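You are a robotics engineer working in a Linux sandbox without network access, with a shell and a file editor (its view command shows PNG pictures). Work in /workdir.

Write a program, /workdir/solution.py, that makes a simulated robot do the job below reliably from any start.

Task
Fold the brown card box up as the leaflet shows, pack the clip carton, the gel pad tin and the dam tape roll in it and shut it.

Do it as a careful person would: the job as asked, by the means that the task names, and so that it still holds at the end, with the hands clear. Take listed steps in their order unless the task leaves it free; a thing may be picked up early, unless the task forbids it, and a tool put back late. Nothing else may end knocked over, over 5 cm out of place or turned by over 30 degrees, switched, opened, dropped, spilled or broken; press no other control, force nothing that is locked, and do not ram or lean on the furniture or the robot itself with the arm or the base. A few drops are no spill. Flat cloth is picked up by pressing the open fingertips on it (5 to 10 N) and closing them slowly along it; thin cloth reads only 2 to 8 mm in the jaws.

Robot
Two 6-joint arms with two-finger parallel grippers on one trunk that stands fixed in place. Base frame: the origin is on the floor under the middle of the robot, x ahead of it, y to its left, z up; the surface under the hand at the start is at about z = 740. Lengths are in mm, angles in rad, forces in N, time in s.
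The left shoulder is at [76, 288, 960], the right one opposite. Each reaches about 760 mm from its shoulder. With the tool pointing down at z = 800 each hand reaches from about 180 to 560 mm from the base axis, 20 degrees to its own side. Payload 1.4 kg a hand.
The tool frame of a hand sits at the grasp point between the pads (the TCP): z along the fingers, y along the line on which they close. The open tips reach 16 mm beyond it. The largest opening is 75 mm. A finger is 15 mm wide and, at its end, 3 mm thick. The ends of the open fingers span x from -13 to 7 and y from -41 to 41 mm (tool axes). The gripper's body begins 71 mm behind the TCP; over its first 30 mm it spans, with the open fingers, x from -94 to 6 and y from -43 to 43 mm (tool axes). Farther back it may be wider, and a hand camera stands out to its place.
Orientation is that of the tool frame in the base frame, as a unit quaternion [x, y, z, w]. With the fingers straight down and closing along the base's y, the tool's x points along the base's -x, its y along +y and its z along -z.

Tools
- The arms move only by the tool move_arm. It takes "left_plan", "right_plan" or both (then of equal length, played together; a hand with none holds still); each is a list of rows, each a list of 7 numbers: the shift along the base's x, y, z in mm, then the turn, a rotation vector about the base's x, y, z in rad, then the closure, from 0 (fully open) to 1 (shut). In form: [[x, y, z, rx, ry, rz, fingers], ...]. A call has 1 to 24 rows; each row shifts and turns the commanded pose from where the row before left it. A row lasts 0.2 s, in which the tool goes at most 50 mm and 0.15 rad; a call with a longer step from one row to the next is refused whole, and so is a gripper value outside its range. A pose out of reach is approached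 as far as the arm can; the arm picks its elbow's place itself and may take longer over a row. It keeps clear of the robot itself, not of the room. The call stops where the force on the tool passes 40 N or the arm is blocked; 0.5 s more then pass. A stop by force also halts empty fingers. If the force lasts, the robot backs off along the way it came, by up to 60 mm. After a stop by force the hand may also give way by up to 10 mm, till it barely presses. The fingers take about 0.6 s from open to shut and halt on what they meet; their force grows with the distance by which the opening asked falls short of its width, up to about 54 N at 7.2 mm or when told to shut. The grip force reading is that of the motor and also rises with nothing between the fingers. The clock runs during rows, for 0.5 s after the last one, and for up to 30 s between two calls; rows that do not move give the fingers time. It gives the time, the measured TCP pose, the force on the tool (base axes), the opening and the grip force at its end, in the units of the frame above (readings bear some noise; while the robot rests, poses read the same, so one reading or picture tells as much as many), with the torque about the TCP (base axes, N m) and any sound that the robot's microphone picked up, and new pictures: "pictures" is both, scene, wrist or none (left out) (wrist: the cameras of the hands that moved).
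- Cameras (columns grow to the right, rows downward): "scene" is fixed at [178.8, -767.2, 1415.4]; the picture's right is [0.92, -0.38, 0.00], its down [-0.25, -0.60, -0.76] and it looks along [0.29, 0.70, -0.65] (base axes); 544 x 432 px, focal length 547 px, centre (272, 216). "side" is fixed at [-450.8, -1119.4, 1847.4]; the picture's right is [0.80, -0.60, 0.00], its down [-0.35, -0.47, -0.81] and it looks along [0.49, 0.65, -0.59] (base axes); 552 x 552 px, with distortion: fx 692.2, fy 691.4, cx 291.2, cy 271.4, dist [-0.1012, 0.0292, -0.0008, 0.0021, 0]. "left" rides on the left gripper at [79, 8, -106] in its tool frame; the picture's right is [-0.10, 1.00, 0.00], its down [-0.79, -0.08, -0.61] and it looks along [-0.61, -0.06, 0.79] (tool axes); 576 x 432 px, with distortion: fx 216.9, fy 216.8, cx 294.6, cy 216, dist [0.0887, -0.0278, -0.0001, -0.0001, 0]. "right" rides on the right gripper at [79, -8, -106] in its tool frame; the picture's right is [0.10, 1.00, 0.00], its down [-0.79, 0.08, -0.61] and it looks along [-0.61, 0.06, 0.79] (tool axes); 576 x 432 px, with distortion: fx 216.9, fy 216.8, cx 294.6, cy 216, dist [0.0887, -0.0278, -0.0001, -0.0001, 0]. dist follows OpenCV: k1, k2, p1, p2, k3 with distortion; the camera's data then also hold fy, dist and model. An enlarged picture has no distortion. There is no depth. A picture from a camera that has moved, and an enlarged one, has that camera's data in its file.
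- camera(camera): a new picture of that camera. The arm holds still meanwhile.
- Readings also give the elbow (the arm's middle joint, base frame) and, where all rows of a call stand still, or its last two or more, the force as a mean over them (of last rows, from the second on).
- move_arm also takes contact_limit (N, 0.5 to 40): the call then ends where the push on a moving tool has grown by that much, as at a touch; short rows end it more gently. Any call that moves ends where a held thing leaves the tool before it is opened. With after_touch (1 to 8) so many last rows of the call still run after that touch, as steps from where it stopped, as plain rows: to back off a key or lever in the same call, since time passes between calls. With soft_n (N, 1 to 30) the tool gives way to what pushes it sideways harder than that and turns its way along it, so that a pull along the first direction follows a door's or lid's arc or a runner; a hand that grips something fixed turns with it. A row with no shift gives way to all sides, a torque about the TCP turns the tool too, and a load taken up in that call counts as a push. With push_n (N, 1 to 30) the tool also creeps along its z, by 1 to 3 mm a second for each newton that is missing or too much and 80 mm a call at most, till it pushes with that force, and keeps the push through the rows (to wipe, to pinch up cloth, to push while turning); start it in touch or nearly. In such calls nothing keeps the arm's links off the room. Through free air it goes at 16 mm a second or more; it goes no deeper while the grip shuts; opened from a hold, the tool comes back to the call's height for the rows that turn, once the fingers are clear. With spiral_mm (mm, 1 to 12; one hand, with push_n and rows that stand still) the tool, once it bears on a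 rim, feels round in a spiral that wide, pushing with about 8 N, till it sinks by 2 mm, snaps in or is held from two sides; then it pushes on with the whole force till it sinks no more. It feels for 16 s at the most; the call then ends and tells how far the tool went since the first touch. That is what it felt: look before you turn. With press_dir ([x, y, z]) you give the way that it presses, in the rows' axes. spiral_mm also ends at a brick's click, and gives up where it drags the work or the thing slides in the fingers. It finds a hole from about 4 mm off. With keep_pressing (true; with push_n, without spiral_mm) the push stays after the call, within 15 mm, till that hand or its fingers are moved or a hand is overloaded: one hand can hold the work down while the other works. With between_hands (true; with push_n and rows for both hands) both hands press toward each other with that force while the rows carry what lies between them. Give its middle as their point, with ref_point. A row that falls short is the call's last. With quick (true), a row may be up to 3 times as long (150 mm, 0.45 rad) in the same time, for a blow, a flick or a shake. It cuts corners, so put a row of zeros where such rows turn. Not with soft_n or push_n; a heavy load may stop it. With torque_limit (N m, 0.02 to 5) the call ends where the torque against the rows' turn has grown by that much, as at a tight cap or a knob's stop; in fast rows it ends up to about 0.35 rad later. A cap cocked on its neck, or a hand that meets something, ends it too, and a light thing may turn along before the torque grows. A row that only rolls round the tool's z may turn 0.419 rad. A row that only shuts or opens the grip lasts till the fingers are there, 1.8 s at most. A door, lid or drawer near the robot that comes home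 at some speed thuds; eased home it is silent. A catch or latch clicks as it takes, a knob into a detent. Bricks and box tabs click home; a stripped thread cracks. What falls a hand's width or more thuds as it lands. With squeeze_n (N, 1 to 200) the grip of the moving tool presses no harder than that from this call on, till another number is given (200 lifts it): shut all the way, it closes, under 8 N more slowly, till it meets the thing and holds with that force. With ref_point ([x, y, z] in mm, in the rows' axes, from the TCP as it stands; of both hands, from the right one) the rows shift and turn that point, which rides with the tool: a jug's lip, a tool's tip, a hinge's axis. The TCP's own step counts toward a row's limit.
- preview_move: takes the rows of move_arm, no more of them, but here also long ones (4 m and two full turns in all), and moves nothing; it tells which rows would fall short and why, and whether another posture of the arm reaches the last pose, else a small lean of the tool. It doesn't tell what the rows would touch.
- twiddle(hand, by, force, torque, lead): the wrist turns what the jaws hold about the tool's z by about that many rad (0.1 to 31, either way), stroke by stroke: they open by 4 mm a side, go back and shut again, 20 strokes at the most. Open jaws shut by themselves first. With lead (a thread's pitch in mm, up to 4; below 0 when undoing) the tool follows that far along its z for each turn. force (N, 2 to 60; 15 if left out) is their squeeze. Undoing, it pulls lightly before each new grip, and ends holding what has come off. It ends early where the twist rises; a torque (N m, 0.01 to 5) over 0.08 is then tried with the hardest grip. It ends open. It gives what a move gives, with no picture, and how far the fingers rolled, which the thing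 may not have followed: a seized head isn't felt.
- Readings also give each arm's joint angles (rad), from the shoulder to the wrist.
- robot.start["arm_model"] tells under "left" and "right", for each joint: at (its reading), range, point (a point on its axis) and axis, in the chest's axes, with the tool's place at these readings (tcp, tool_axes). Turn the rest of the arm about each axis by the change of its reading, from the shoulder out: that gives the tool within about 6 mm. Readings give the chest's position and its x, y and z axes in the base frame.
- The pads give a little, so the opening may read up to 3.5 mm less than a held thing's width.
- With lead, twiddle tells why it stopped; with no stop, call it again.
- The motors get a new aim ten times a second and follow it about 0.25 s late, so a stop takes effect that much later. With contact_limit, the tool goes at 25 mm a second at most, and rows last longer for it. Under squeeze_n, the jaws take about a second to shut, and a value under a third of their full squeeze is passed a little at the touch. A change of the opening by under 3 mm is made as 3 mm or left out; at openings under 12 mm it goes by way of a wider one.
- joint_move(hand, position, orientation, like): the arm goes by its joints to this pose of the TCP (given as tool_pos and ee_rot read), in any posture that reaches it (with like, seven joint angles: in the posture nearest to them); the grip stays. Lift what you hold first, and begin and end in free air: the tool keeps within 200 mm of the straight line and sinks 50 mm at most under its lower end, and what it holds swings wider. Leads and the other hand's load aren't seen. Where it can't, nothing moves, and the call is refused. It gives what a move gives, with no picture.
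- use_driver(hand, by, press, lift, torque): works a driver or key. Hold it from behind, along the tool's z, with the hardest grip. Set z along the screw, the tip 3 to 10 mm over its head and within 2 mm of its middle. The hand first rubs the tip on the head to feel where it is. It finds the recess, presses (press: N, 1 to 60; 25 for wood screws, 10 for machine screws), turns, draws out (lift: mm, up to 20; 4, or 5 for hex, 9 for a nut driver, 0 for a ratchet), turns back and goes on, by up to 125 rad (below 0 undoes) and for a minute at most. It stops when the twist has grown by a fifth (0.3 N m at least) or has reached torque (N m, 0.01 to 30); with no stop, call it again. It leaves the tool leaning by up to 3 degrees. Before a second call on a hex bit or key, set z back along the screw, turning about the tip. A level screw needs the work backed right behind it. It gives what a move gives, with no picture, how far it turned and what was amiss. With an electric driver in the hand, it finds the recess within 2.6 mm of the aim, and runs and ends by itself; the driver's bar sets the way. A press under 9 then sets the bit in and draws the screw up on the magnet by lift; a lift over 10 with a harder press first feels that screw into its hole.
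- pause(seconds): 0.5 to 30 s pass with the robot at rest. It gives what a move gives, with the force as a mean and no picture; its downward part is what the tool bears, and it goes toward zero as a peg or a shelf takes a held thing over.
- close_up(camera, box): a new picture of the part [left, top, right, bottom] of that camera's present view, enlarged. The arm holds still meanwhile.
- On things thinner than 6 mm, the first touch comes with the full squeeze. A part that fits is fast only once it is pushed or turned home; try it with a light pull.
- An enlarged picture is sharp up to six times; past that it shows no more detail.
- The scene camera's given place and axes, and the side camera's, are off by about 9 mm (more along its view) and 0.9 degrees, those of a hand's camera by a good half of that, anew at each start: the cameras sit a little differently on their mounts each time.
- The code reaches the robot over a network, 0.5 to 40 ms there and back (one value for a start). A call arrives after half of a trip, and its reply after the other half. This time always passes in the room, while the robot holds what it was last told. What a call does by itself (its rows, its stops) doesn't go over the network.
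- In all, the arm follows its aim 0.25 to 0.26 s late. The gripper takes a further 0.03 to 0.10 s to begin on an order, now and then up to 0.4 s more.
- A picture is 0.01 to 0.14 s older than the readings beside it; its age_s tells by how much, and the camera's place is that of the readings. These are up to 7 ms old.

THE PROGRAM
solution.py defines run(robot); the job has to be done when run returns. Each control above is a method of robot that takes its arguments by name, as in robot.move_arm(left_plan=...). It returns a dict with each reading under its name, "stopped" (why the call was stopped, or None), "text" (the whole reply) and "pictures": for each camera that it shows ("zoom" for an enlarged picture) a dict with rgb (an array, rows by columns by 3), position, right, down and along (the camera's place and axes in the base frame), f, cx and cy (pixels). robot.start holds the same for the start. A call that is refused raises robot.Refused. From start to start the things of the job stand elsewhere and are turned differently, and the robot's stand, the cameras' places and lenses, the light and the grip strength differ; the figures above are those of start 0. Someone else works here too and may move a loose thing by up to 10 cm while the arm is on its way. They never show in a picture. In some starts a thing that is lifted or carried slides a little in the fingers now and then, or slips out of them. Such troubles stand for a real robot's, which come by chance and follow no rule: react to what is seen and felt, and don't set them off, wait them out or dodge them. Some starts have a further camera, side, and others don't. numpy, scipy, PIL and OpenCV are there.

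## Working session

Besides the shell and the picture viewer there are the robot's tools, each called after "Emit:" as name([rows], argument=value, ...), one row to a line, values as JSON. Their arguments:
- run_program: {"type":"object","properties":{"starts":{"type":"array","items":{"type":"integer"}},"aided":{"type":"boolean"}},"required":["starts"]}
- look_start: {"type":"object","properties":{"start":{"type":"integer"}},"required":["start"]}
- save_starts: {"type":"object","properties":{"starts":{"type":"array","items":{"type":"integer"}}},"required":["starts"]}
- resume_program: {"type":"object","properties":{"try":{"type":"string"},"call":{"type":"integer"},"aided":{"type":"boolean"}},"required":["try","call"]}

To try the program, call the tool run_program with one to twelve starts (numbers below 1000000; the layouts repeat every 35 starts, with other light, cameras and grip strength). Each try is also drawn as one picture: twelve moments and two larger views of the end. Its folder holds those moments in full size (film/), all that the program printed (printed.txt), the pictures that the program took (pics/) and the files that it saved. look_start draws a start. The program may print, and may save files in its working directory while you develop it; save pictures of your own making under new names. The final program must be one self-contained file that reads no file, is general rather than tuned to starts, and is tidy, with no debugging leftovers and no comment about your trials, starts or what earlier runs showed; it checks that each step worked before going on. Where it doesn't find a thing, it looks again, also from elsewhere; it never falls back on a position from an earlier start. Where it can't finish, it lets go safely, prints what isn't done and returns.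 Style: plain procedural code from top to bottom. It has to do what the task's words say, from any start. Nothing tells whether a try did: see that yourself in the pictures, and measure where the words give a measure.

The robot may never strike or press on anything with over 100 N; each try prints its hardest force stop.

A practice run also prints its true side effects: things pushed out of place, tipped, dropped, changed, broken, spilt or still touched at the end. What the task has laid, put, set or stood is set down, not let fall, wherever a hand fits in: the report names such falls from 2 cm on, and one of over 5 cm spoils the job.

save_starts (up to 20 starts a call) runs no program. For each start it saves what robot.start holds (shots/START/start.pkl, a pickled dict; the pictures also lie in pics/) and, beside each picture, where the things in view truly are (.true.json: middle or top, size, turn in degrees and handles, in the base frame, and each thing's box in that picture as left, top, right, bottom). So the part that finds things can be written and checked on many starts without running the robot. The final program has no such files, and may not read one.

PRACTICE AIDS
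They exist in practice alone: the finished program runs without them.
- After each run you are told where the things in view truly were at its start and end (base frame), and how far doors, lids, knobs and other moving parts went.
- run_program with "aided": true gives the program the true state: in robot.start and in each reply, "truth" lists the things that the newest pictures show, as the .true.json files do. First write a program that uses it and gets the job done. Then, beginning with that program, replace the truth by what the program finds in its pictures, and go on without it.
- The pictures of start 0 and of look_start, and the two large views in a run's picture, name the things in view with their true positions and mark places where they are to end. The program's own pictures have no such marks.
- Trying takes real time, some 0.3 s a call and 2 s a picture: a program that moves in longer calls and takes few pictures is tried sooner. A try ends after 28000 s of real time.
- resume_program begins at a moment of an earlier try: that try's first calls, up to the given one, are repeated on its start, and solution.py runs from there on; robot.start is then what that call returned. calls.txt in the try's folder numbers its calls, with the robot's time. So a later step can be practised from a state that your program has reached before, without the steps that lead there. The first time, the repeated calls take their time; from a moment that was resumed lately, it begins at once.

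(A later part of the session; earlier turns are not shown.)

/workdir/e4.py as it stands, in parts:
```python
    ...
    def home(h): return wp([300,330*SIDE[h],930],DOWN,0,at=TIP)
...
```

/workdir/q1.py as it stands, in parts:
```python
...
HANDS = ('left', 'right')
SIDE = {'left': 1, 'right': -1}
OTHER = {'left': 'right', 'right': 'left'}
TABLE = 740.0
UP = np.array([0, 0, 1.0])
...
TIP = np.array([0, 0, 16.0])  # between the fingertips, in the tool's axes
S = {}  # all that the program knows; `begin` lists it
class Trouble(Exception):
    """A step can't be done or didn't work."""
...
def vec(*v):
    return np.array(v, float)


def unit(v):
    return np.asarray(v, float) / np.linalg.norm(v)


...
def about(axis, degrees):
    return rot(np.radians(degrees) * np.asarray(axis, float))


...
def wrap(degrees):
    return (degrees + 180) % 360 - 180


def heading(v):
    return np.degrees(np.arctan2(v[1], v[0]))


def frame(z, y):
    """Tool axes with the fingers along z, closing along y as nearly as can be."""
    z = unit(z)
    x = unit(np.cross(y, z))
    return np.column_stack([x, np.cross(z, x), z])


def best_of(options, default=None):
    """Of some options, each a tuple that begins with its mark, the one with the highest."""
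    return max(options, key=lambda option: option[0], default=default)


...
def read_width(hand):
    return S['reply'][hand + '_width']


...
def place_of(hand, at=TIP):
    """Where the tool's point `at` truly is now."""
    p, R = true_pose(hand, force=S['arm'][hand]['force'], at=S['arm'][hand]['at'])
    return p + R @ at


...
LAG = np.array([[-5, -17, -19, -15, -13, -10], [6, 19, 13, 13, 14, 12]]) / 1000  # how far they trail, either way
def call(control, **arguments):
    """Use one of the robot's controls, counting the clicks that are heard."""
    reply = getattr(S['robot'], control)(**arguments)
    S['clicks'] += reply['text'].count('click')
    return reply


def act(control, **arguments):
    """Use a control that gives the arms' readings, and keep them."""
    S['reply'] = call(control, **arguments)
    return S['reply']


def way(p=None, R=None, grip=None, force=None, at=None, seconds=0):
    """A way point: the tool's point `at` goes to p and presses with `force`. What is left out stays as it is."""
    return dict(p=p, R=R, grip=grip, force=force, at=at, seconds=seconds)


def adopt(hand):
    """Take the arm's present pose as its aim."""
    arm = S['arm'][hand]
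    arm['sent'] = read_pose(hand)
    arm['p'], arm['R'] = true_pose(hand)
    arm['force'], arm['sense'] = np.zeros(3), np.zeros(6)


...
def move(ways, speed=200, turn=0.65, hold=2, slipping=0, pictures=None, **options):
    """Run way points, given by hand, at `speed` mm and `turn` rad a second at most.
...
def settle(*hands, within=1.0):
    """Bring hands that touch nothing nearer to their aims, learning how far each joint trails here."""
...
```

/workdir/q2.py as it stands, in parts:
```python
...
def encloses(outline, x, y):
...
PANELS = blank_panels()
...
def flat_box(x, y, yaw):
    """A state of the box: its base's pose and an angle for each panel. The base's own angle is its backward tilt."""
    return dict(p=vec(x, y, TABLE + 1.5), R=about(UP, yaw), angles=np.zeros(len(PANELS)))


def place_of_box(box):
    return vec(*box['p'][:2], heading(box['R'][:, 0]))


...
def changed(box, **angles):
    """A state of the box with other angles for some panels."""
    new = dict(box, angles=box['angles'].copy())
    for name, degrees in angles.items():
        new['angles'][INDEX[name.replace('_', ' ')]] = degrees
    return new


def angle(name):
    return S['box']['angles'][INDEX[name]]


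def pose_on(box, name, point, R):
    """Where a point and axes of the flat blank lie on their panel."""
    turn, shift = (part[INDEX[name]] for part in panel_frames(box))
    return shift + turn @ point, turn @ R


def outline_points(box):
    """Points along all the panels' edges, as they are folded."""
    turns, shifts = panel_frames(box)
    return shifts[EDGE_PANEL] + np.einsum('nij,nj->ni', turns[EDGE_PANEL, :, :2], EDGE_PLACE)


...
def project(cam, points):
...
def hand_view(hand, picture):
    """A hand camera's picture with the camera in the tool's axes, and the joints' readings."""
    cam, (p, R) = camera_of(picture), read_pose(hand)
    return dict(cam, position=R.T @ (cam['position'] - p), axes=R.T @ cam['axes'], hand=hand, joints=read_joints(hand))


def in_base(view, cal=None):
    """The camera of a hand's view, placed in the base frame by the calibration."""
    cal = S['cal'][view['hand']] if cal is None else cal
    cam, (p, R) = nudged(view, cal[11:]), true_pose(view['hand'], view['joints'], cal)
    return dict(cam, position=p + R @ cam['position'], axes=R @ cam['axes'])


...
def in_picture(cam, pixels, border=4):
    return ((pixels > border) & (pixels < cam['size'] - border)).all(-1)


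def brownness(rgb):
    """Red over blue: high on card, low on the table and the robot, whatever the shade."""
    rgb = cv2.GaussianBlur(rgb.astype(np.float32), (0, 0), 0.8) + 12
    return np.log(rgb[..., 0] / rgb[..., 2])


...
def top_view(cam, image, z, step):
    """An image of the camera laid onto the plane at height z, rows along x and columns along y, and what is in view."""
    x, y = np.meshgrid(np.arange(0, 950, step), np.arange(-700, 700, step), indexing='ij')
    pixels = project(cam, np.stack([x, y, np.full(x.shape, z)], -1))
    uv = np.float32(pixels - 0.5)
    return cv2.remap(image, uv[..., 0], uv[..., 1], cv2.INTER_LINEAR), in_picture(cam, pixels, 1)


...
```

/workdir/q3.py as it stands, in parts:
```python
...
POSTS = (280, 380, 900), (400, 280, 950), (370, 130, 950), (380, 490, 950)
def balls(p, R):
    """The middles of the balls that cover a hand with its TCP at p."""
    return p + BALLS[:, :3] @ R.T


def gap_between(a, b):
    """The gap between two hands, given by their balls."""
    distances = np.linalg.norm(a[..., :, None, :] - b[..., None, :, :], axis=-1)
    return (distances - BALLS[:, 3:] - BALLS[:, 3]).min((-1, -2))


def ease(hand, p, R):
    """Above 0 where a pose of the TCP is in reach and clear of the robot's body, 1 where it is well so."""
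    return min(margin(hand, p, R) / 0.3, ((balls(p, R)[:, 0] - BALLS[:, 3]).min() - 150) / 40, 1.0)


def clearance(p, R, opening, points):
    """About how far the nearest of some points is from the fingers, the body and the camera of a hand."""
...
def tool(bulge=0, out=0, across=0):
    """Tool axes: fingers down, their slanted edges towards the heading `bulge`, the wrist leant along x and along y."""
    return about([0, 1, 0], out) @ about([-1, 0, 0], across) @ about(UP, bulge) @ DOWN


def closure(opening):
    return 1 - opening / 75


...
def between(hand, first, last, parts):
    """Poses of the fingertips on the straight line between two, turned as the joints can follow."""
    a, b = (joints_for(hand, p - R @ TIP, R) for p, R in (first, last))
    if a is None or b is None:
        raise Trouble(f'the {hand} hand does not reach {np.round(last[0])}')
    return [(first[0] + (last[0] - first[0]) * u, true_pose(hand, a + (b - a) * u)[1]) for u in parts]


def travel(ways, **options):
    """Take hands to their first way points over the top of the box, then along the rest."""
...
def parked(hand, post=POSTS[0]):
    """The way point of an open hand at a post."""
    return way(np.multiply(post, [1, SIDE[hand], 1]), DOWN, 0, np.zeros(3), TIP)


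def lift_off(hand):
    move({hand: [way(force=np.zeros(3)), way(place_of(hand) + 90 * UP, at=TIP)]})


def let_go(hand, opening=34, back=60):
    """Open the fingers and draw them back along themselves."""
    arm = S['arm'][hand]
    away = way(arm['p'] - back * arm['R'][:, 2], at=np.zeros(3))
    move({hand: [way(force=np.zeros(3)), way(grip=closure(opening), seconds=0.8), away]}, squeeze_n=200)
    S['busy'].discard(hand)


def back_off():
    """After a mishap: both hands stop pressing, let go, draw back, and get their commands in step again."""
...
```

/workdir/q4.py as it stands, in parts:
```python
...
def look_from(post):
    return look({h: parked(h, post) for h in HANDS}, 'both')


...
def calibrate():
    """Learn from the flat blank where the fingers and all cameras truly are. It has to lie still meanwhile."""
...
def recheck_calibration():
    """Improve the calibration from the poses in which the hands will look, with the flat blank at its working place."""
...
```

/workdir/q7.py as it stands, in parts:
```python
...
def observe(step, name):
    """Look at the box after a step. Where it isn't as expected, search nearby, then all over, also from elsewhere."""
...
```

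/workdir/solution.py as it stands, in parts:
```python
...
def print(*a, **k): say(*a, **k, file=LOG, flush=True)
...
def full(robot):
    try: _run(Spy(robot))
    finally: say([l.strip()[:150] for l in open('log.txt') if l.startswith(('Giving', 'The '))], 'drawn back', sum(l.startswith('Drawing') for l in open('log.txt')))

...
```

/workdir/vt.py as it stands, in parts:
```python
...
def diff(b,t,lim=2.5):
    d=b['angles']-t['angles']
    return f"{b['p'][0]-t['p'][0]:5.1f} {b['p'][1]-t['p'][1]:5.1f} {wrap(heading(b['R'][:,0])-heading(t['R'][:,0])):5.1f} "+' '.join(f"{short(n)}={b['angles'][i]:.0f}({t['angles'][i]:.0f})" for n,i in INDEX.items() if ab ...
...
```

```bash
cd /workdir && cat > q8.py <<'EOF'


# ---------------------------------------------------------------- seeing the things

SIZES = {'clip carton': (70, 45, 21), 'gel pad tin': (51, 51, 19), 'dam tape roll': (54, 54, 18)}
SURE = 0.72  # a match that needs no second look


def is_round(name):
    return SIZES[name][0] == SIZES[name][1]


def thing_points(name, spot):
    """Points round the lower and the upper rim of a thing at a spot (x, y, z of its underside, turn)."""
    length, width, height = SIZES[name]
    ring = np.array([about(UP, degrees)[:2, 0] for degrees in range(0, 360, 15)])
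    if not is_round(name):
        ring /= np.abs(ring).max(1, keepdims=True)
    ring = ring * [length / 2, width / 2]
    return np.vstack([np.c_[ring, np.full(len(ring), z)] for z in (0, height)]) @ about(UP, spot[3]).T + spot[:3]


def thing_mask(name, cam):
    """1 where a picture has the thing's colour. The tin is blue, the tape black, the carton yellow or a pale glare."""
    smooth = cv2.GaussianBlur(cam['rgb'].astype(np.float32), (0, 0), 0.6)
    (red, green, blue), top = np.moveaxis(smooth, 2, 0), smooth.max(2)
    if name == 'gel pad tin':
        return np.float32(blue - red > 0.28 * (top + 15))
    if name == 'dam tape roll':
        return np.float32((top < 0.5 * np.percentile(top, 70)) & (np.abs(brownness(cam['rgb'])) < 0.25))
    yellow = np.uint8(np.minimum(red, green) - blue - 1.2 * np.abs(red - green) > 0.17 * (top + 15))
    gain = smooth / np.median(smooth[top > np.percentile(top, 40)], 0)
    glare = (green > 235) | (gain[..., 1] > 1.1) & (gain[..., 0] - gain[..., 2] > 0.12) & (green > 0.83 * red)
    patches = cv2.connectedComponents(np.uint8(glare) & ~yellow)[1]
    areas = np.bincount(patches.ravel()) * ((cam['position'][2] - TABLE - SIZES[name][2]) / cam['focal'][0]) ** 2
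    glare &= (areas[patches] < 5000) & np.isin(patches, patches[cv2.dilate(yellow, np.ones((7, 7))) > 0])
    return np.float32(cv2.morphologyEx(yellow | glare, cv2.MORPH_CLOSE, np.ones((3, 3))))


def thing_template(name, turn, x, y):
    """Weights for the points (x, y) round a thing's middle: above 0 where it has its colour, below 0 next to that."""
    length, width, _ = SIZES[name]
    u, v = np.tensordot(about(UP, -turn)[:2, :2], [x, y], 1)
    beyond = np.hypot(u, v) - width / 2 if is_round(name) else np.maximum(abs(u) - length / 2, abs(v) - width / 2)
    bands = [(-11, -2, 1), (4, 14, -0.8), (-18, -13, -0.6)] if name == 'dam tape roll' else [(-99, -2, 1), (5, 14, -1)]
    parts = [((beyond > low) & (beyond < high), weight) for low, high, weight in bands]
    return np.float32(sum(weight * part / part.sum() for part, weight in parts))


def search_thing(name, cam, mask):
    """The best match (up to 1) for a thing on the table in one picture, and its spot."""
    step, half, options = 2, 26, []
    image, seen = top_view(cam, mask, TABLE + SIZES[name][2] * (1 if name == 'dam tape roll' else 0.5), step)
    image = np.pad(image * seen, half)
    x, y = np.meshgrid(*[np.arange(-half, half + 1) * step] * 2, indexing='ij')
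    for turn in [0] if is_round(name) else range(0, 180, 15):
        score = cv2.matchTemplate(image, thing_template(name, turn, x, y), cv2.TM_CCORR)
        score[:int(S['edge'] / step)] = score[350:] = score[:, :65] = score[:, -65:] = -1
        i, j = np.unravel_index(score.argmax(), score.shape)
        options.append((score[i, j], vec(i * step, j * step - 700, TABLE, turn)))
    return best_of(options)


def fit_thing(name, cam, mask, spot):
    """Shift and turn a thing until its outline holds as much of its colour as can be. Gives that share and its spot."""
    def outline(spot):
        hull = cv2.convexHull(np.int32((project(cam, thing_points(name, spot)) - low) * 64 - 8))
        return cv2.fillConvexPoly(np.zeros(patch.shape, np.uint8), hull, 1, shift=4)

    pixels = project(cam, thing_points(name, spot))
    low, high = (np.int32(np.clip(corner, 0, cam['size'])) for corner in (pixels.min(0) - 30, pixels.max(0) + 30))
    patch = cv2.resize(mask[low[1]:high[1], low[0]:high[0]], None, fx=4, fy=4)
    for size in (4, 4, 2, 2, 1, 1, 0.5):
        for step in [vec(1, 0, 0, 0), vec(0, 1, 0, 0)] + [vec(0, 0, 0, 2)] * (not is_round(name)):
            spots = [spot + step * size * k for k in (0, -1, 1)]
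            spot = max(spots, key=lambda spot: ((patch - 0.5) * outline(spot)).sum())
    return (patch * outline(spot)).sum() / max(outline(spot).sum(), 1) * in_picture(cam, pixels, 0).mean(), spot


def spot_thing(name, cam):
    """How surely (up to 1) a picture shows a thing, and its spot. The steeper a view, the more it counts."""
    mask = thing_mask(name, cam)
    match, spot = search_thing(name, cam, mask)
    if match < 0.3:
        return 0, spot
    spot[2] += 3 * encloses(PANELS['base'][3], *((spot[:3] - S['box']['p']) @ S['box']['R'])[:2])
    share, spot = fit_thing(name, cam, mask, spot)
    hole = 0.15 if name == 'dam tape roll' else 0
    return min(match + 0.15, share + hole) - 0.3 * (1 - unit(cam['position'] - spot[:3])[2]), spot


def find_things(*names):
    """Find things in the latest pictures. For those that don't show well, look again from one post after the other."""
    best = dict.fromkeys(names, (0, None))
    for post in (None, *POSTS):
        if post:
            S['cams'] = look_from(post)
        for name in names:
            if best[name][0] < SURE:
                best[name] = best_of([best[name], *(spot_thing(name, cam) for cam in S['cams'])])
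        if all(match >= SURE for match, _ in best.values()):
            break
    for name, (match, spot) in best.items():
        if match < 0.5:
            raise Trouble(f'the {name} is not to be seen')
        S['things'][name] = spot
EOF
cat > q5.py <<'EOF'


# ---------------------------------------------------------------- moving the box about

MIDDLE = vec(0, 56, 0)  # of the flat blank
SLIDE_POINTS = ([vec(x, y, 0) for y in (-140, -95, -40, 10, 50, 95, 150, 210) for x in (-60, 0, 60)]
                + [vec(x, y, 0) for x in (-112, 112) for y in (-40, 40)])  # where a fingertip may bear on it


def on_the_way(place, part):
    """The box so far along its way to a place (x, y, turn)."""
    box = S['box']
    first, last = box['p'] + box['R'] @ MIDDLE, vec(*place[:2], TABLE + 1.5) + about(UP, place[2]) @ MIDDLE
    R = about(UP, part * wrap(place[2] - heading(box['R'][:, 0]))) @ box['R']
    return dict(box, p=first + (last - first) * part - R @ MIDDLE, R=R)


def lies_at(place, reach, turn):
    off = place_of_box(S['box']) - place
    return np.linalg.norm(off[:2]) < reach and abs(wrap(off[2])) < turn


def sliding(point, place, part):
    """Where a fingertip on a point of the flat blank is, so far along the blank's way to a place."""
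    box = on_the_way(place, part)
    return box['p'] + box['R'] @ point + 3 * UP


def slide_holds(hand, place, share):
    """How a fingertip can draw the blank for a share of its way: a mark, the point, the axes, and the hand's balls."""
    s, holds = SIDE[hand], []
    turns = tool(0, -20, 25 * s), tool(-50 * s, -10, 20 * s), tool(-60 * s, 5, 15 * s), tool(-40 * s, -25, 35 * s)
    for point in SLIDE_POINTS:
        path = [sliding(point, place, part) for part in np.linspace(0, share, 4)]
        if min(p[0] for p in path) > S['edge'] + 15:
            options = []
            for R in turns:
                covers = np.array([balls(p - R @ TIP, R) for p in path])
                wrist = (covers[:, -1, 0].min() - 205) / 60
                options.append((min(wrist, *(ease(hand, p - R @ TIP, R) for p in path)), point, R, covers))
            holds.append(best_of(options))
    return holds


def plan_slide(place):
    """The share of the blank's way that one hold of both hands allows, with each hand's point and axes."""
    for share in (1, 0.7, 0.5, 0.3):
        lefts, rights = (slide_holds(h, place, share) for h in HANDS)
        pairs = [(min(a[0], b[0], gap_between(a[3], b[3]).min() / 50, np.linalg.norm(a[1] - b[1]) / 200,
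                      (a[3][:, 0, 1] - b[3][:, 0, 1]).min() / 60), a, b) for a in lefts for b in rights]
        mark, left, right = best_of(pairs, [0] * 3)
        if mark > 0.5:
            return share, dict(left=left[1], right=right[1]), dict(left=left[2], right=right[2])
    raise Trouble('the blank lies out of the reach of both hands')


def slide_blank(place):
    """Draw the flat blank towards a place with a fingertip of each hand, as far as one hold allows."""
    def spot(hand, part):
        return sliding(point[hand], place, part * share)

    share, point, axes = plan_slide(place)
    travel({h: way(spot(h, 0) + 10 * UP, axes[h], 1, at=TIP) for h in HANDS})
    move({h: [way(spot(h, 0)), way(force=-10 * UP)] for h in HANDS}, speed=40)
    pull = {h: 5 * unit(spot(h, 1) - spot(h, 0.9)) - 10 * UP for h in HANDS}
    move({h: [way(spot(h, part), force=pull[h]) for part in np.linspace(0, 1, 9)[1:]] for h in HANDS}, speed=80)
    for _ in range(3):
        miss = {h: (spot(h, 1) - place_of(h)) * [1, 1, 0] for h in HANDS}
        if max(map(np.linalg.norm, miss.values())) < 4:
            break
        move({h: way(force=S['arm'][h]['force'] + np.clip(0.3 * miss[h], -3, 3)) for h in HANDS})
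    left, right = (place_of(h) for h in HANDS)
    turn = wrap(heading(left - right) - heading(point['left'] - point['right']))
    middle = (left + right - about(UP, turn) @ (point['left'] + point['right'])) / 2
    S['box'] = dict(flat_box(*middle[:2], turn), angles=S['box']['angles'])
    move({h: [way(force=np.zeros(3)), way(tip + 80 * UP)] for h, tip in zip(HANDS, (left, right))})


def grip_card(hand, least=0.8):
    """Shut a hand, and check that there is card in it."""
    move({hand: way(grip=1)}, hold=4, squeeze_n=200)
    if not least < read_width(hand) < least + 8:
        raise Trouble(f'the {hand} hand missed the card')


def side_holds():
    """The poses, in the box's own axes, in which a hand has room to take a raised side wall."""
    box = S['box']
    edges = (outline_points(box) - box['p']) @ box['R']
    walls = [x for x, name in ((-87, 'left side'), (87, 'right side')) if angle(name) > 70]
    holds = [(vec(x, y, 30), tool(bulge, 0, lean))
             for x in walls for y in (-25, 0, 25) for bulge in (90, -90) for lean in range(-45, 46, 15)]
    return [(p, R) for p, R in holds if clearance(p, R, 34, edges[np.abs(edges[:, 0] - p[0]) > 9]) > 6]


def shift_by_side(place):
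    """Take the box by a side wall and slide it towards a place, as far as one hold allows."""
    def rating(hand, point, R):
        return min(-3 * R[2, 2] - 1.5, *(ease(hand, t + T @ point, T @ R) for t, T in checks)) - abs(point[1]) / 1000

    holds = side_holds()
    for share in (1, 0.7, 0.5, 0.3):
        boxes = [on_the_way(place, part) for part in np.linspace(0, share, 7)]
        checks = [(b['p'], b['R']) for b in boxes] + [(b['p'] + 110 * UP, b['R']) for b in (boxes[0], boxes[-1])]
        mark, hand, point, R = best_of([(rating(h, *hold), h, *hold) for h in HANDS for hold in holds], [0] * 4)
        if mark > 0.5:
            break
    else:
        raise Trouble('the box is out of reach')
    (p, turn), *poses = [(b['p'] + b['R'] @ point, b['R'] @ R) for b in boxes]
    travel({OTHER[hand]: parked(OTHER[hand]),
            hand: [way(p - 60 * turn[:, 2], turn, closure(34), at=np.zeros(3)), way(p)]})
    grip_card(hand)
    move({hand: [way(*pose, force=-2.5 * UP) for pose in poses]}, speed=100, turn=0.5)
    S['box'] = boxes[-1]
    let_go(hand, 26)


def on_front(box):
    """The pose in which the right hand holds the front wall. It leans less than a tilted tray."""
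    p = pose_on(box, 'base', vec(24, -65.5, 35), np.eye(3))[0]
    return p, box['R'] @ about([-1, 0, 0], 0.6 * box['angles'][0]) @ tool(0, -42)


def follow_holder():
    """The tray is where the hand that holds it has got to."""
    shift = place_of('right', np.zeros(3)) - on_front(S['box'])[0]
    S['box'] = dict(S['box'], p=S['box']['p'] + shift * [1, 1, 0])


def hold_front(place):
    """The right hand takes the tray by its front wall, sets it level, slides it to a place and holds it down there."""
    box, tilted = S['box'], bool(angle('base') > 3)
    if 'right' not in S['busy']:
        p, R = on_front(box)
        travel({'right': way(p - 45 * R[:, 2], R, closure(44), at=np.zeros(3))})
        settle('right', within=2)
        move({'right': way(p)}, speed=60)
        grip_card('right', 5)
        S['busy'].add('right')
    level = [way(*on_front(changed(box, base=tilt))) for tilt in np.linspace(angle('base'), 0, 5)[1:]] * tilted
    S['box'] = changed(on_the_way(place, 1), base=0, back_wall=angle('back wall') - 5 * tilted)
    move({'right': level + [way(force=-3 * UP), way(*on_front(S['box'])), way(force=-12 * UP)]}, speed=80, turn=0.5)
    follow_holder()


def shift_by_front(place):
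    hold_front(place)
    let_go('right')


# ---------------------------------------------------------------- moves about a crease

def work_at(name):
    """Take a panel's crease as the origin of `local`. Gives the hand on that panel's side, then the other."""
    _, point, axis, _ = PANELS[name]
    along = S['box']['R'] @ [*axis, 0]
    out = np.cross(UP, along)
    along = along * np.sign(along[0])
    S['origin'], S['axes'] = S['box']['p'] + S['box']['R'] @ [*point, 0], np.column_stack([out, along, UP])
    return ('left', 'right') if out[1] > 0 else ('right', 'left')


def local(p=None, R=None, grip=None, force=None, at=None):
    """A way point in the crease's axes: out along the flat panel, along the crease away from the robot, and up."""
    axes = S['axes']
    mirror = vec(1, np.sign(np.linalg.det(axes)), 1)
    return way(None if p is None else S['origin'] + axes @ p, None if R is None else axes @ R * mirror, grip,
               None if force is None else axes @ force, None if at is None else at * mirror)


def local_place(hand):
    return (place_of(hand, S['arm'][hand]['at']) - S['origin']) @ S['axes']


def polar(radius, degrees, along=0):
    return vec(radius * np.cos(np.radians(degrees)), along, radius * np.sin(np.radians(degrees)))


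def pad_corner(R, opening):
    """In the tool's axes, the lowest point of the pad's end on the finger that lies inside the crease."""
    return vec(6 * np.clip(-R[2, 0] / 0.1, -1, 1), -np.sign(R[0, 1]) * opening / 2, 16)


def hold_down(hand, place, opening):
    """Press the card onto the table with both fingertips."""
    travel({hand: local(place + 12 * UP, tool(0, -40), closure(opening), at=TIP)})
    move({hand: [local(place + 4 * UP), local(force=-18 * UP)]}, speed=40)


def let_set():
    """Keep a crease bent for a while, so that it springs back less."""
    act('pause', seconds=7)


# ---------------------------------------------------------------- the sides and their ears

def pry_up(name):
    """Raise a flat side wall's edge: one fingertip bears just inside the crease, the other nips the edge and lifts."""
    hand = work_at(name)[0]
    R, opening, spot = tool(90, 4, -18), 62.5, vec(-7.5, 25, 1.5)
    travel({hand: local(spot + 7.5 * UP, R, closure(opening), at=pad_corner(R, opening))})
    settle(hand)
    move({hand: [local(spot), local(force=-20 * UP)]}, speed=30)
    move({hand: local(grip=1)}, hold=6, squeeze_n=12)
    move({hand: local(spot, tool(90, -38, -18), at=pad_corner(R, read_width(hand)))}, turn=0.4, hold=12)
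    move({hand: local(spot, tool(90, -22, -18))}, turn=0.4)
    move({hand: local(spot, grip=closure(70), at=pad_corner(R, 70), force=-3 * UP) | dict(seconds=0.8)}, squeeze_n=200)
    S['box'] = changed(S['box'], **{name: 17})
    lift_off(hand)


def push_over(name):
    """Get a fingertip under a raised side wall and bend it far over, while the other hand holds the base down."""
    def pushing(degrees, force):
        radius, lean = 49.5 * np.interp(degrees, [30, 110], [0.77, 0.68]), np.interp(degrees, [50, 160], [50, 15])
        return local(polar(radius, degrees - 7, 25), tool(90, lean), force=polar(force, degrees + 90))

    (hand, holder), top, force = work_at(name), 150, 2.5
    travel({hand: local([61.5, 25, 8], tool(90, 50), 1, at=TIP)})
    hold_down(holder, vec(-112, 25, 0), 20)
    move({hand: [pushing(degrees, np.interp(degrees, [20, 60], [0, force])) for degrees in (17, 32, 47, 62)]}, speed=40)
    for aim in (80, 100, 120, 136, top, top, top):
        move({hand: pushing(aim, force + 0.3)}, speed=40)
        short = aim - 7 - heading(local_place(hand)[::2])
        force = np.clip(force + 0.15 * short, 1, 10)
        if aim == top and abs(short) < 3:
            break
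    let_set()
    move({hand: [pushing(degrees, 0) for degrees in np.linspace(top, 80, 5)] + [local([60, 25, 90])]}, speed=60)
    S['box'] = changed(S['box'], **{name: 83})
    lift_off(holder)


def fold_ear(name):
    """Take an ear by its faces and turn it well past the right angle, while the other hand holds the blank down."""
    def turned(degrees, R):
        return pose_on(changed(box, **{name: degrees, side: max(angle(side), 88)}), name, point, R)

    s, end = np.sign(PANELS[name][3][0])
    hand, holder = work_at('back wall' if end > 0 else 'front wall')
    box, side, point, now, top, options = S['box'], PANELS[name][0], vec(126 * s, 114 * end, 0), angle(name), 154, []
    for face in (1, -1):
        for lean in (0, -12, 12, -24, 24):
            for first in (0, 8, 16):
                R = about(UP, lean) @ frame([-s, 0, 0], [0, 0, face])
                poses = [turned(degrees, R) for degrees in np.linspace(now + first, top, 10)]
                mark = min(ease(hand, p + lift * UP, turn) for p, turn in poses for lift in (0, 70))
                options.append((mark - first / 100 - abs(lean) / 100, R, first, poses))
    _, R, first, ((_, turn), *poses) = best_of(options)
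    p = pose_on(changed(box, **{name: now + first}), name, point, R)[0]
    hold_down(holder, vec(-215, 25, 0), 60)
    travel({hand: [way(p + 50 * UP, turn, closure(44), at=np.zeros(3)), way(p)]})
    settle(hand)
    grip_card(hand)
    move({hand: [way(*pose) for pose in poses]}, turn=0.6, hold=3)
    let_set()
    move({hand: [way(*turned(degrees, R)) for degrees in np.linspace(top, 94, 5)[1:]]}, turn=0.6)
    S['box'] = changed(box, **{name: 90})
    let_go(hand, 24, 50)
    lift_off(holder)


# ---------------------------------------------------------------- the front wall

def fork(x, z, lean, opening, inward, down):
    """The way point of a hand astride the front wall, by its inner fingertip, pressing inwards and down."""
    R = tool(90, lean)
    return local([x, 0, z], R, closure(opening), vec(-inward, 0, -down), vec(0, -np.sign(R[0, 1]) * opening / 2, 16))


def press_along(hand, forks, gain):
    """Take a hand through some forks, adding to their inward and downward forces as it falls short."""
    extra = np.zeros(2)
    for x, z, lean, opening, *push in forks:
        move({hand: fork(x, z, lean, opening, *(push + extra))}, speed=30, slipping=2)
        extra = np.clip(extra + np.multiply(gain, local_place(hand)[::2] - [x, z]), -5, 4)


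def raise_front(hand, holder, bent):
    """Take hold of the box by a side wall, and raise the front wall against the ears.

    A flat wall is lifted off the table with the box, so that a finger gets under it. One whose top is bent over
    already is raised by the outer finger."""
    def on_side(degrees, box=S['box']):
        R = about([0, -1, 0], 90) @ tool(-90, 0, 30)
        return pose_on(changed(box, left_side=degrees), 'left side', vec(-112.5, 24, 0), R)

    side = min(angle('left side'), 82)
    p, R = on_side(side)
    travel({hand: fork(25, 80, 55, 56, 0, 0) if bent else fork(118, 13, 50, 0, 0, 0),
            holder: [way(p - 75 * R[:, 2], R, closure(36), at=np.zeros(3)), way(p)]})
    settle(holder)
    grip_card(holder)
    if bent:
        *path, last = (fork(3, 65, 55, 56, 1.5, -1), fork(-10, 66, 48, 48, 2.5, -1), fork(-18, 64, 42, 43, 3, -0.5),
                       fork(-30, 59.5, 33, 36, 4, 0))
    else:
        lifted = changed(dict(S['box'], p=S['box']['p'] + 14 * UP), base=6)
        move({holder: way(*on_side(side, lifted), force=UP)}, speed=60)
        move({hand: fork(94, 13, 50, 0, 0, 0)}, speed=60)
        *path, last = (fork(83, 30, 50, 0, 1, -1), fork(66, 48, 50, 0, 1, -1), fork(42, 61, 50, 0, 1.5, -1),
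                       fork(21, 65, 50, 0, 2, -0.5), fork(0, 64, 48, 0, 3.5, 0))
    move({holder: [way(p, R), way(force=-14 * UP)]}, speed=40)
    move({hand: path}, speed=40)
    move({holder: way(*on_side(90.5))})
    move({hand: last}, speed=30)
    felt = (place_of(hand, last['at']) - last['p']) @ S['axes'][:, 0] - 2
    S['origin'] = S['origin'] + np.clip(felt, -6, 4) * S['axes'][:, 0]


def curl_inner_wall(hand, bent):
    """Roll the inner wall over the ears and down into the box.

    The inner finger draws along it as it presses, so that the wall's top bends first. It then eases the front wall off
    the free side, which the top can so press upright by its ear."""
    if bent:
        press_along(hand, [(-27, 48, 22, 32, 3, 3), (-24, 38, 16, 30, 2, 4)], (0, 0.3))
    else:
        press_along(hand, [(-5, 71, 45, 18, 3.5, 0.3), (-12, 70, 43, 24, 4.5, 3), (-19, 65, 35, 31, 3.5, 3.5),
                           (-25, 59, 27, 35, 2.5, 4)], (0.3, 0.3))
        x = local_place(hand)[0]
        press_along(hand, [(x + 9, 55, 22, 12 - x, -1, 3.5), (x + 8, 48, 17, 12 - x, -1, 3.5),
                           (x + 7, 39, 14, 9 - x, -0.5, 3.5)], (0, 0.3))
        let_set()
    press_along(hand, [(-22, 28, 14, 29, 1, 3.5), (-21, 18, 10, 25, 2, 3.5), (-19, 13, 0, 21, 2.5, 3)], (0, 0.3))
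    if local_place(hand)[2] > 28:
        raise Trouble('the inner wall did not go down')


def pinch_walls(hand):
    """Close the jaws on both walls, which takes the tabs to their slots, and press down until these click."""
    shut = dict(grip=1)
    move({hand: fork(-7, 13, 0, 8, 2, 2) | shut}, hold=7, slipping=2)
    if read_width(hand) < 5:
        raise Trouble('the jaws did not get both walls')
    for squeeze in (18, 24, 24):
        if S['clicks'] < 2:
            move({hand: way(force=np.zeros(3))}, slipping=2)
            move({hand: [fork(-9.5, z, 0, 12.5, 2, 0) for z in (local_place(hand)[2], 16)]}, slipping=2, squeeze_n=200)
            move({hand: fork(-7, 16, 0, 8, 2, 2) | shut}, hold=4, slipping=2, squeeze_n=squeeze)
        for force in (10, 17, 23):
            if S['clicks'] < 2 and local_place(hand)[2] > 5:
                move({hand: fork(-7, 10, 0, 8, 0, force) | shut}, slipping=2)


def roll_front(name):
    """Raise the front wall and roll it over the ears, while the other hand holds the box."""
    hand, holder = work_at(name)
    bent = angle('wall top') + angle('inner wall') > 45
    raise_front(hand, holder, bent)
    curl_inner_wall(hand, bent)
    pinch_walls(hand)
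    S['box'] = changed(S['box'], front_wall=90, wall_top=78, inner_wall=101, left_side=90, right_side=90,
                       left_front_ear=90, right_front_ear=90)
    let_go(hand, 30, 90)
    let_go(holder, 30, 80)


def press_tabs(name):
    """Press on the rolled wall's top until its tabs have clicked into the base."""
    hand = work_at(name)[0]
    travel({hand: local([-3.5, 0, 56], tool(160), 1, at=TIP)})
    settle(hand)
    move({hand: local([-3.5, 0, 50])}, speed=20)
    for force in (8, 15, 22, 26):
        move({hand: way(force=-force * UP)}, hold=4)
        if S['clicks'] >= 2 and force > 20:
            S['locked'], S['box'] = True, changed(S['box'], front_wall=90, wall_top=90, inner_wall=90)
            break
    lift_off(hand)


# ---------------------------------------------------------------- the back wall and the lid's wings and flap

def raise_back(name):
    """Bend the back wall square to the base: the lid is held flat while the tray is rocked up onto the wall."""
    def pushing(degrees, force, radius=146):
        lean = np.interp(degrees, [0, 90], [-58, -34])
        return local(polar(radius, 164 - degrees), tool(90, lean), 1, polar(-force, 170 - degrees), TIP)

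    holder, hand = work_at(name)
    travel({holder: local([64, 0, 12], tool(180, 40), closure(20), at=TIP), hand: pushing(0, 0, 156)})
    move({holder: [local([64, 0, 4]), local(force=-18 * UP)]}, speed=40)
    move({hand: [pushing(0, 0), pushing(0, 4)]}, speed=30)
    move({hand: [pushing(degrees, 5) for degrees in np.linspace(5, 92, 13)]}, speed=60)
    let_set()
    move({hand: [pushing(degrees, 3) for degrees in np.linspace(85, 48, 6)] + [pushing(46, 0, 180)]}, speed=60)
    S['box'] = changed(S['box'], base=38, back_wall=38)
    lift_off(holder)


def take_from_end(p, R, opening):
    """The left hand takes a part of the raised lid by its faces."""
    travel({'left': way(p - 45 * R[:, 2], R, closure(opening), at=np.zeros(3))})
    settle('left', within=2)
    move({'left': way(p)}, speed=60)
    grip_card('left')


def fold_wing(name):
    """Take a wing from the lid's end and turn it well past the right angle, while the tray is held."""
    def turned(degrees):
        part = np.clip((degrees - first) / 90, 0, 1)
        return pose_on(changed(box, back_wall=wall + 12 * part, lid=lid + 8 * part, **{name: degrees}), name, point, R)

    box, s, top = S['box'], np.sign(PANELS[name][3][0][0]), 153
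    point, R = vec(116 * s, 220, 0), about(UP, -10 * s) @ frame([0, -1, 0], [0, 0, -s])
    wall, lid, now = angle('back wall'), angle('lid'), angle(name)
    first = max(now, 25) if s < 0 else now
    take_from_end(turned(now)[0], turned(first)[1], 56)
    move({'left': [way(*turned(degrees)) for degrees in np.linspace(first, top, 12)]}, turn=0.6)
    let_set()
    S['box'] = changed(box, **{name: 90})
    back = [turned(degrees) for degrees in np.linspace(top, 94, 5)[1:]] + [pose_on(S['box'], name, point, R)]
    move({'left': [way(*pose) for pose in back]}, turn=0.6)
    let_go('left', 30)
    follow_holder()


def fold_flap(name):
    """Take the flap and turn it over while the lid is lowered onto the table, which bears the strain."""
    def turned(part, flap):
        return way(*pose_on(changed(box, base=wall * part, lid=lid + (15 - lid) * part, lid_flap=flap), name, point, R))

    box, top = S['box'], 112
    point, R = vec(0, 278, 0), about(UP, 30) @ frame([0, -1, 0], [0, 0, -1])
    wall, lid, now = angle('back wall'), angle('lid'), angle(name)
    first, *rest = [turned(part, now + (top - now) * part) for part in np.linspace(0, 1, 10)]
    take_from_end(first['p'], first['R'], 50)
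    move({'left': rest}, speed=80, turn=0.5)
    let_set()
    move({'left': [turned(part, top * (0.6 + 0.4 * part)) for part in np.linspace(1, 0, 7)[1:]]}, speed=80, turn=0.5)
    S['box'] = changed(box, lid_flap=0.6 * top)
    let_go('left', 30)


# ---------------------------------------------------------------- shutting the lid

def behind_lid(wall, lid, force=None):
    """The way point of a hand with one fingertip on the lid and the other behind the back wall."""
    tip = polar(49.3, wall) + polar(58, wall + lid) + polar(2, wall + lid - 90)
    across = tip - polar(36, wall) - polar(2.5, wall - 90)
    R, opening = tool(90, min(66, 180 - heading(across[::2]))), np.linalg.norm(across) * (wall > 60)
    return local(tip + [0, 66, 0], R, closure(opening), force, vec(0, np.sign(R[2, 1]) * opening / 2, 16))


def astride_flap(lid, flap, off=0, force=None):
    """The way point of a hand with one fingertip on the flap, or `off` it, and the other on the lid."""
    crease = polar(49.3, 90) + polar(127.9, 90 + lid, 54)
    tip = crease + polar(30, 90 + lid + flap) + polar(2 + off, lid + flap)
    across = crease - polar(18, 90 + lid) + polar(2, lid) - tip
    R, opening = tool(90, -heading(across[::2]), -14), np.linalg.norm(across)
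    return local(tip, R, closure(opening), force, vec(0, -np.sign(R[0, 1]) * opening / 2, 16))


def lower_lid(behind, ahead):
    """One hand bends the back wall and the lid over, while the other holds the box down. Gives the force it takes."""
    start = behind_lid(50, 0) | dict(p=local([170, 66, 55])['p'])
    travel({ahead: local([-100, 87, 58], tool(90, -50), 1, at=TIP), behind: start})
    settle(ahead, behind)
    move({ahead: [local([-100, 87, 49]), local(force=-9 * UP)]}, speed=30)
    stages = (38, 0, 0), (55, 0, 0.3), (72, 2, 0.8), (90, 6, 1.5)
    move({behind: [behind_lid(wall, lid, polar(push, wall + lid + 90)) for wall, lid, push in stages]}, speed=60)
    force = 2.5
    for lid in (20, 34, 48, 59, 59, 59):
        aim = behind_lid(90, lid, polar(force, 190 + lid))
        move({behind: aim}, speed=40)
        short = (aim['p'] - place_of(behind, aim['at'])) @ S['axes'] @ polar(1, 180 + lid)
        if lid == 59 and abs(short) < 1.5:
            break
        force = np.clip(force + 0.25 * short, 1, 7)
    move({behind: local(force=force * vec(-0.3, 0, -1))})
    return force


def tuck_flap(behind, ahead, force):
    """The hand ahead bends the flap under and leads it in behind the front wall, while the other keeps the lid down."""
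    flap, parts = angle('lid flap'), np.linspace(0, 1, 4)
    over = astride_flap(58, flap, 8)
    round_lid = [local(p) for p in ([-106, 87, 58], [-175, 87, 75], [-180, 54, 140])]
    move({ahead: [local(force=np.zeros(3)), *round_lid, over | dict(p=over['p'] + 40 * UP)]}, speed=100)
    move({ahead: over}, speed=50)
    move({ahead: [astride_flap(59, flap + (112 - flap) * part, 0, vec(3.8, 0, -0.5) * part) for part in parts],
          behind: [local(force=vec(-0.3 * force - 2.4 * part, 0, -force)) for part in parts]}, speed=30, hold=3)
    move({ahead: [astride_flap(lid, 112, 0, vec(3.8, 0, -1.5)) for lid in (67, 74)],
          behind: [behind_lid(90, lid) for lid in (66, 74)]}, speed=20, hold=3)
    for down in (3, 5, 7):
        if local_place(ahead)[2] > 60:
            move({ahead: local(force=vec(3.8, 0, -down))}, hold=3)
    if local_place(ahead)[2] > 62:
        raise Trouble('the flap does not go into the box')


def press_lid(behind, ahead):
    """Press the lid down until it is flush with the walls."""
    move({behind: local(force=vec(-1.5, 0, -4))})
    move({ahead: [local(force=np.zeros(3)), local([-165, 54, 90]), local([-150, 0, 125])]}, speed=60)
    move({ahead: local([-124, 0, 100], tool(90), closure(16), at=TIP)})
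    move({ahead: local([-124, 0, 66])}, speed=80)
    move({ahead: local([-124, 0, 50], force=-6 * UP), behind: behind_lid(90, 89, vec(-1, 0, -2))}, speed=20)
    for force in (10, 14):
        if local_place(ahead)[2] > 52:
            move({ahead: way(force=-force * UP)})
    let_set()


def shut_lid(name):
    """Bring the lid over with its wings inside the side walls, tuck its flap in and press it home."""
    behind, ahead = work_at(PANELS[name][0])
    tuck_flap(behind, ahead, lower_lid(behind, ahead))
    press_lid(behind, ahead)
    S['box'] = changed(S['box'], back_wall=88, lid=92, lid_flap=88, left_lid_wing=90, right_lid_wing=90)
    move({ahead: [local(force=np.zeros(3)), local([-150, 0, 130])],
          behind: [local(force=np.zeros(3)), local([10, 66, 90])]})
EOF
cat > q6.py <<'EOF'


# ---------------------------------------------------------------- carrying the things

PACKED = {'clip carton': (46, 2), 'gel pad tin': (-8, 26), 'dam tape roll': (-45, -20)}  # places on the box's base
SQUEEZE = 14
GRASP = 20  # the TCP's height over a held thing's underside


def obstacles(name):
    """Points on the raised parts of the box and on the other things."""
    points = outline_points(S['box'])
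    others = [thing_points(other, spot) for other, spot in S['things'].items() if other != name]
    return np.vstack([points[points[:, 2] > TABLE + 8], *others])


def holds_at(hand, name, spot, lean, opening, points):
    """The turns of the hand that can hold a thing at a spot, each with a mark for its reach and its room.

    A spot's turn may be left open."""
    p, options = spot[:3] + GRASP * UP, []
    for turn in np.arange(-180, 180, 15) if is_round(name) or np.isnan(spot[3]) else spot[3] + vec(0, 180):
        R = about(UP, turn) @ tool(0, *lean)
        reach = min(ease(hand, p + lift * UP, R) for lift in (0, 75))
        if reach > 0.2:
            options.append((min(reach, clearance(p, R, opening, points) / 6), turn, R))
    return options


def route(hand, name, first, last):
    """Way points for a held thing between two poses of the TCP, as low as the box and the other things allow."""
    points, options = obstacles(name), []
    far = points[:, 0].max() + 70
    for corners in ([], [(far, first[0][1]), (far, last[0][1])]):
        corners = np.array([first[0][:2], *corners, last[0][:2]])
        lengths = np.r_[0, np.cumsum(np.linalg.norm(np.diff(corners, axis=0), axis=1) + 1e-6)]
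        parts, poses = np.linspace(0, 1, int(lengths[-1] / 30) + 6), []
        for part, (_, turned) in zip(parts, between(hand, *[(p + R @ TIP, R) for p, R in (first, last)], parts)):
            R = about(UP, heading(turned[:, 1]) - heading(first[1][:, 1])) @ first[1]
            p = vec(*(np.interp(part * lengths[-1], lengths, corners[:, i]) for i in (0, 1)), TABLE + GRASP + 18)
            under = points[np.linalg.norm(points[:, :2] - p[:2], axis=1) < SIZES[name][0] / 2 + 25, 2]
            p[2] = max(p[2], under.max(initial=0) + GRASP + 14)
            while clearance(p, R, SIZES[name][1], points) < 12:
                p[2] += 8
            poses.append((p, R))
        heights = [p[2] for p, _ in poses]
        poses = [(vec(*p[:2], max(heights[max(i - 1, 0):i + 2])), R) for i, (p, R) in enumerate(poses)]
        if all(ease(hand, *pose) > 0.1 for pose in poses):
            options.append((-max(heights) - lengths[-1] / 20, [way(*pose) for pose in poses]))
    return best_of(options, (0, None))[1]


def plan_carry(name, goal):
    """The hand that suits best, and its axes at the start and at the goal. None where there is no way."""
    spot, points, options = S['things'][name], obstacles(name), []
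    for lean in [(out, across) for across in (0, -8, 8, -16, 16) for out in (0, 15, -15, 30, -30, -42)]:
        for hand in HANDS:
            firsts = holds_at(hand, name, spot, lean, SIZES[name][1] + 16, points)
            lasts = holds_at(hand, name, goal, lean, SIZES[name][1] + 5, points) if firsts else []
            options += [(min(a[0], b[0]) - abs(lean[0]) / 100 - abs(lean[1]) / 30 - abs(wrap(a[1] - b[1])) / 600,
                         hand, a[2], b[2]) for a in firsts for b in lasts]
        if best_of(options, [0])[0] > 0.75:
            break
    for mark, hand, first, last in sorted(options, key=lambda option: -option[0])[:40:2]:
        if mark > -0.6 and route(hand, name, (spot[:3] + GRASP * UP, first), (goal[:3] + GRASP * UP, last)):
            return hand, first, last
    return None


def hover_over(name, goal):
    """Bring a hand over a thing and look again, until it is where the hand expects it. Gives the plan to carry it."""
    for _ in range(4):
        spot, plan = S['things'][name], plan_carry(name, goal)
        if plan is None:
            raise Trouble(f'no hand can carry the {name}')
        hand, first, last = plan
        above = way(spot[:3] + (GRASP + 75) * UP, first, 0, at=np.zeros(3))
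        travel({OTHER[hand]: parked(OTHER[hand]), hand: above}, hold=3)
        match, seen = spot_thing(name, in_base(hand_view(hand, call('camera', camera=hand)['pictures'][hand])))
        if match < 0.5:
            raise Trouble(f'the {name} is not where it was')
        S['things'][name] = seen
        twist = 0 if is_round(name) else wrap(2 * (seen[3] - spot[3])) / 2
        if np.linalg.norm(seen[:2] - spot[:2]) < 12 and abs(twist) < 8:
            return hand, about(UP, twist) @ first, last
    raise Trouble(f'the {name} does not stay in its place')


def carry(name, goal):
    """Pick a thing up and set it down at a spot. Where the way is cut short, the thing is taken back."""
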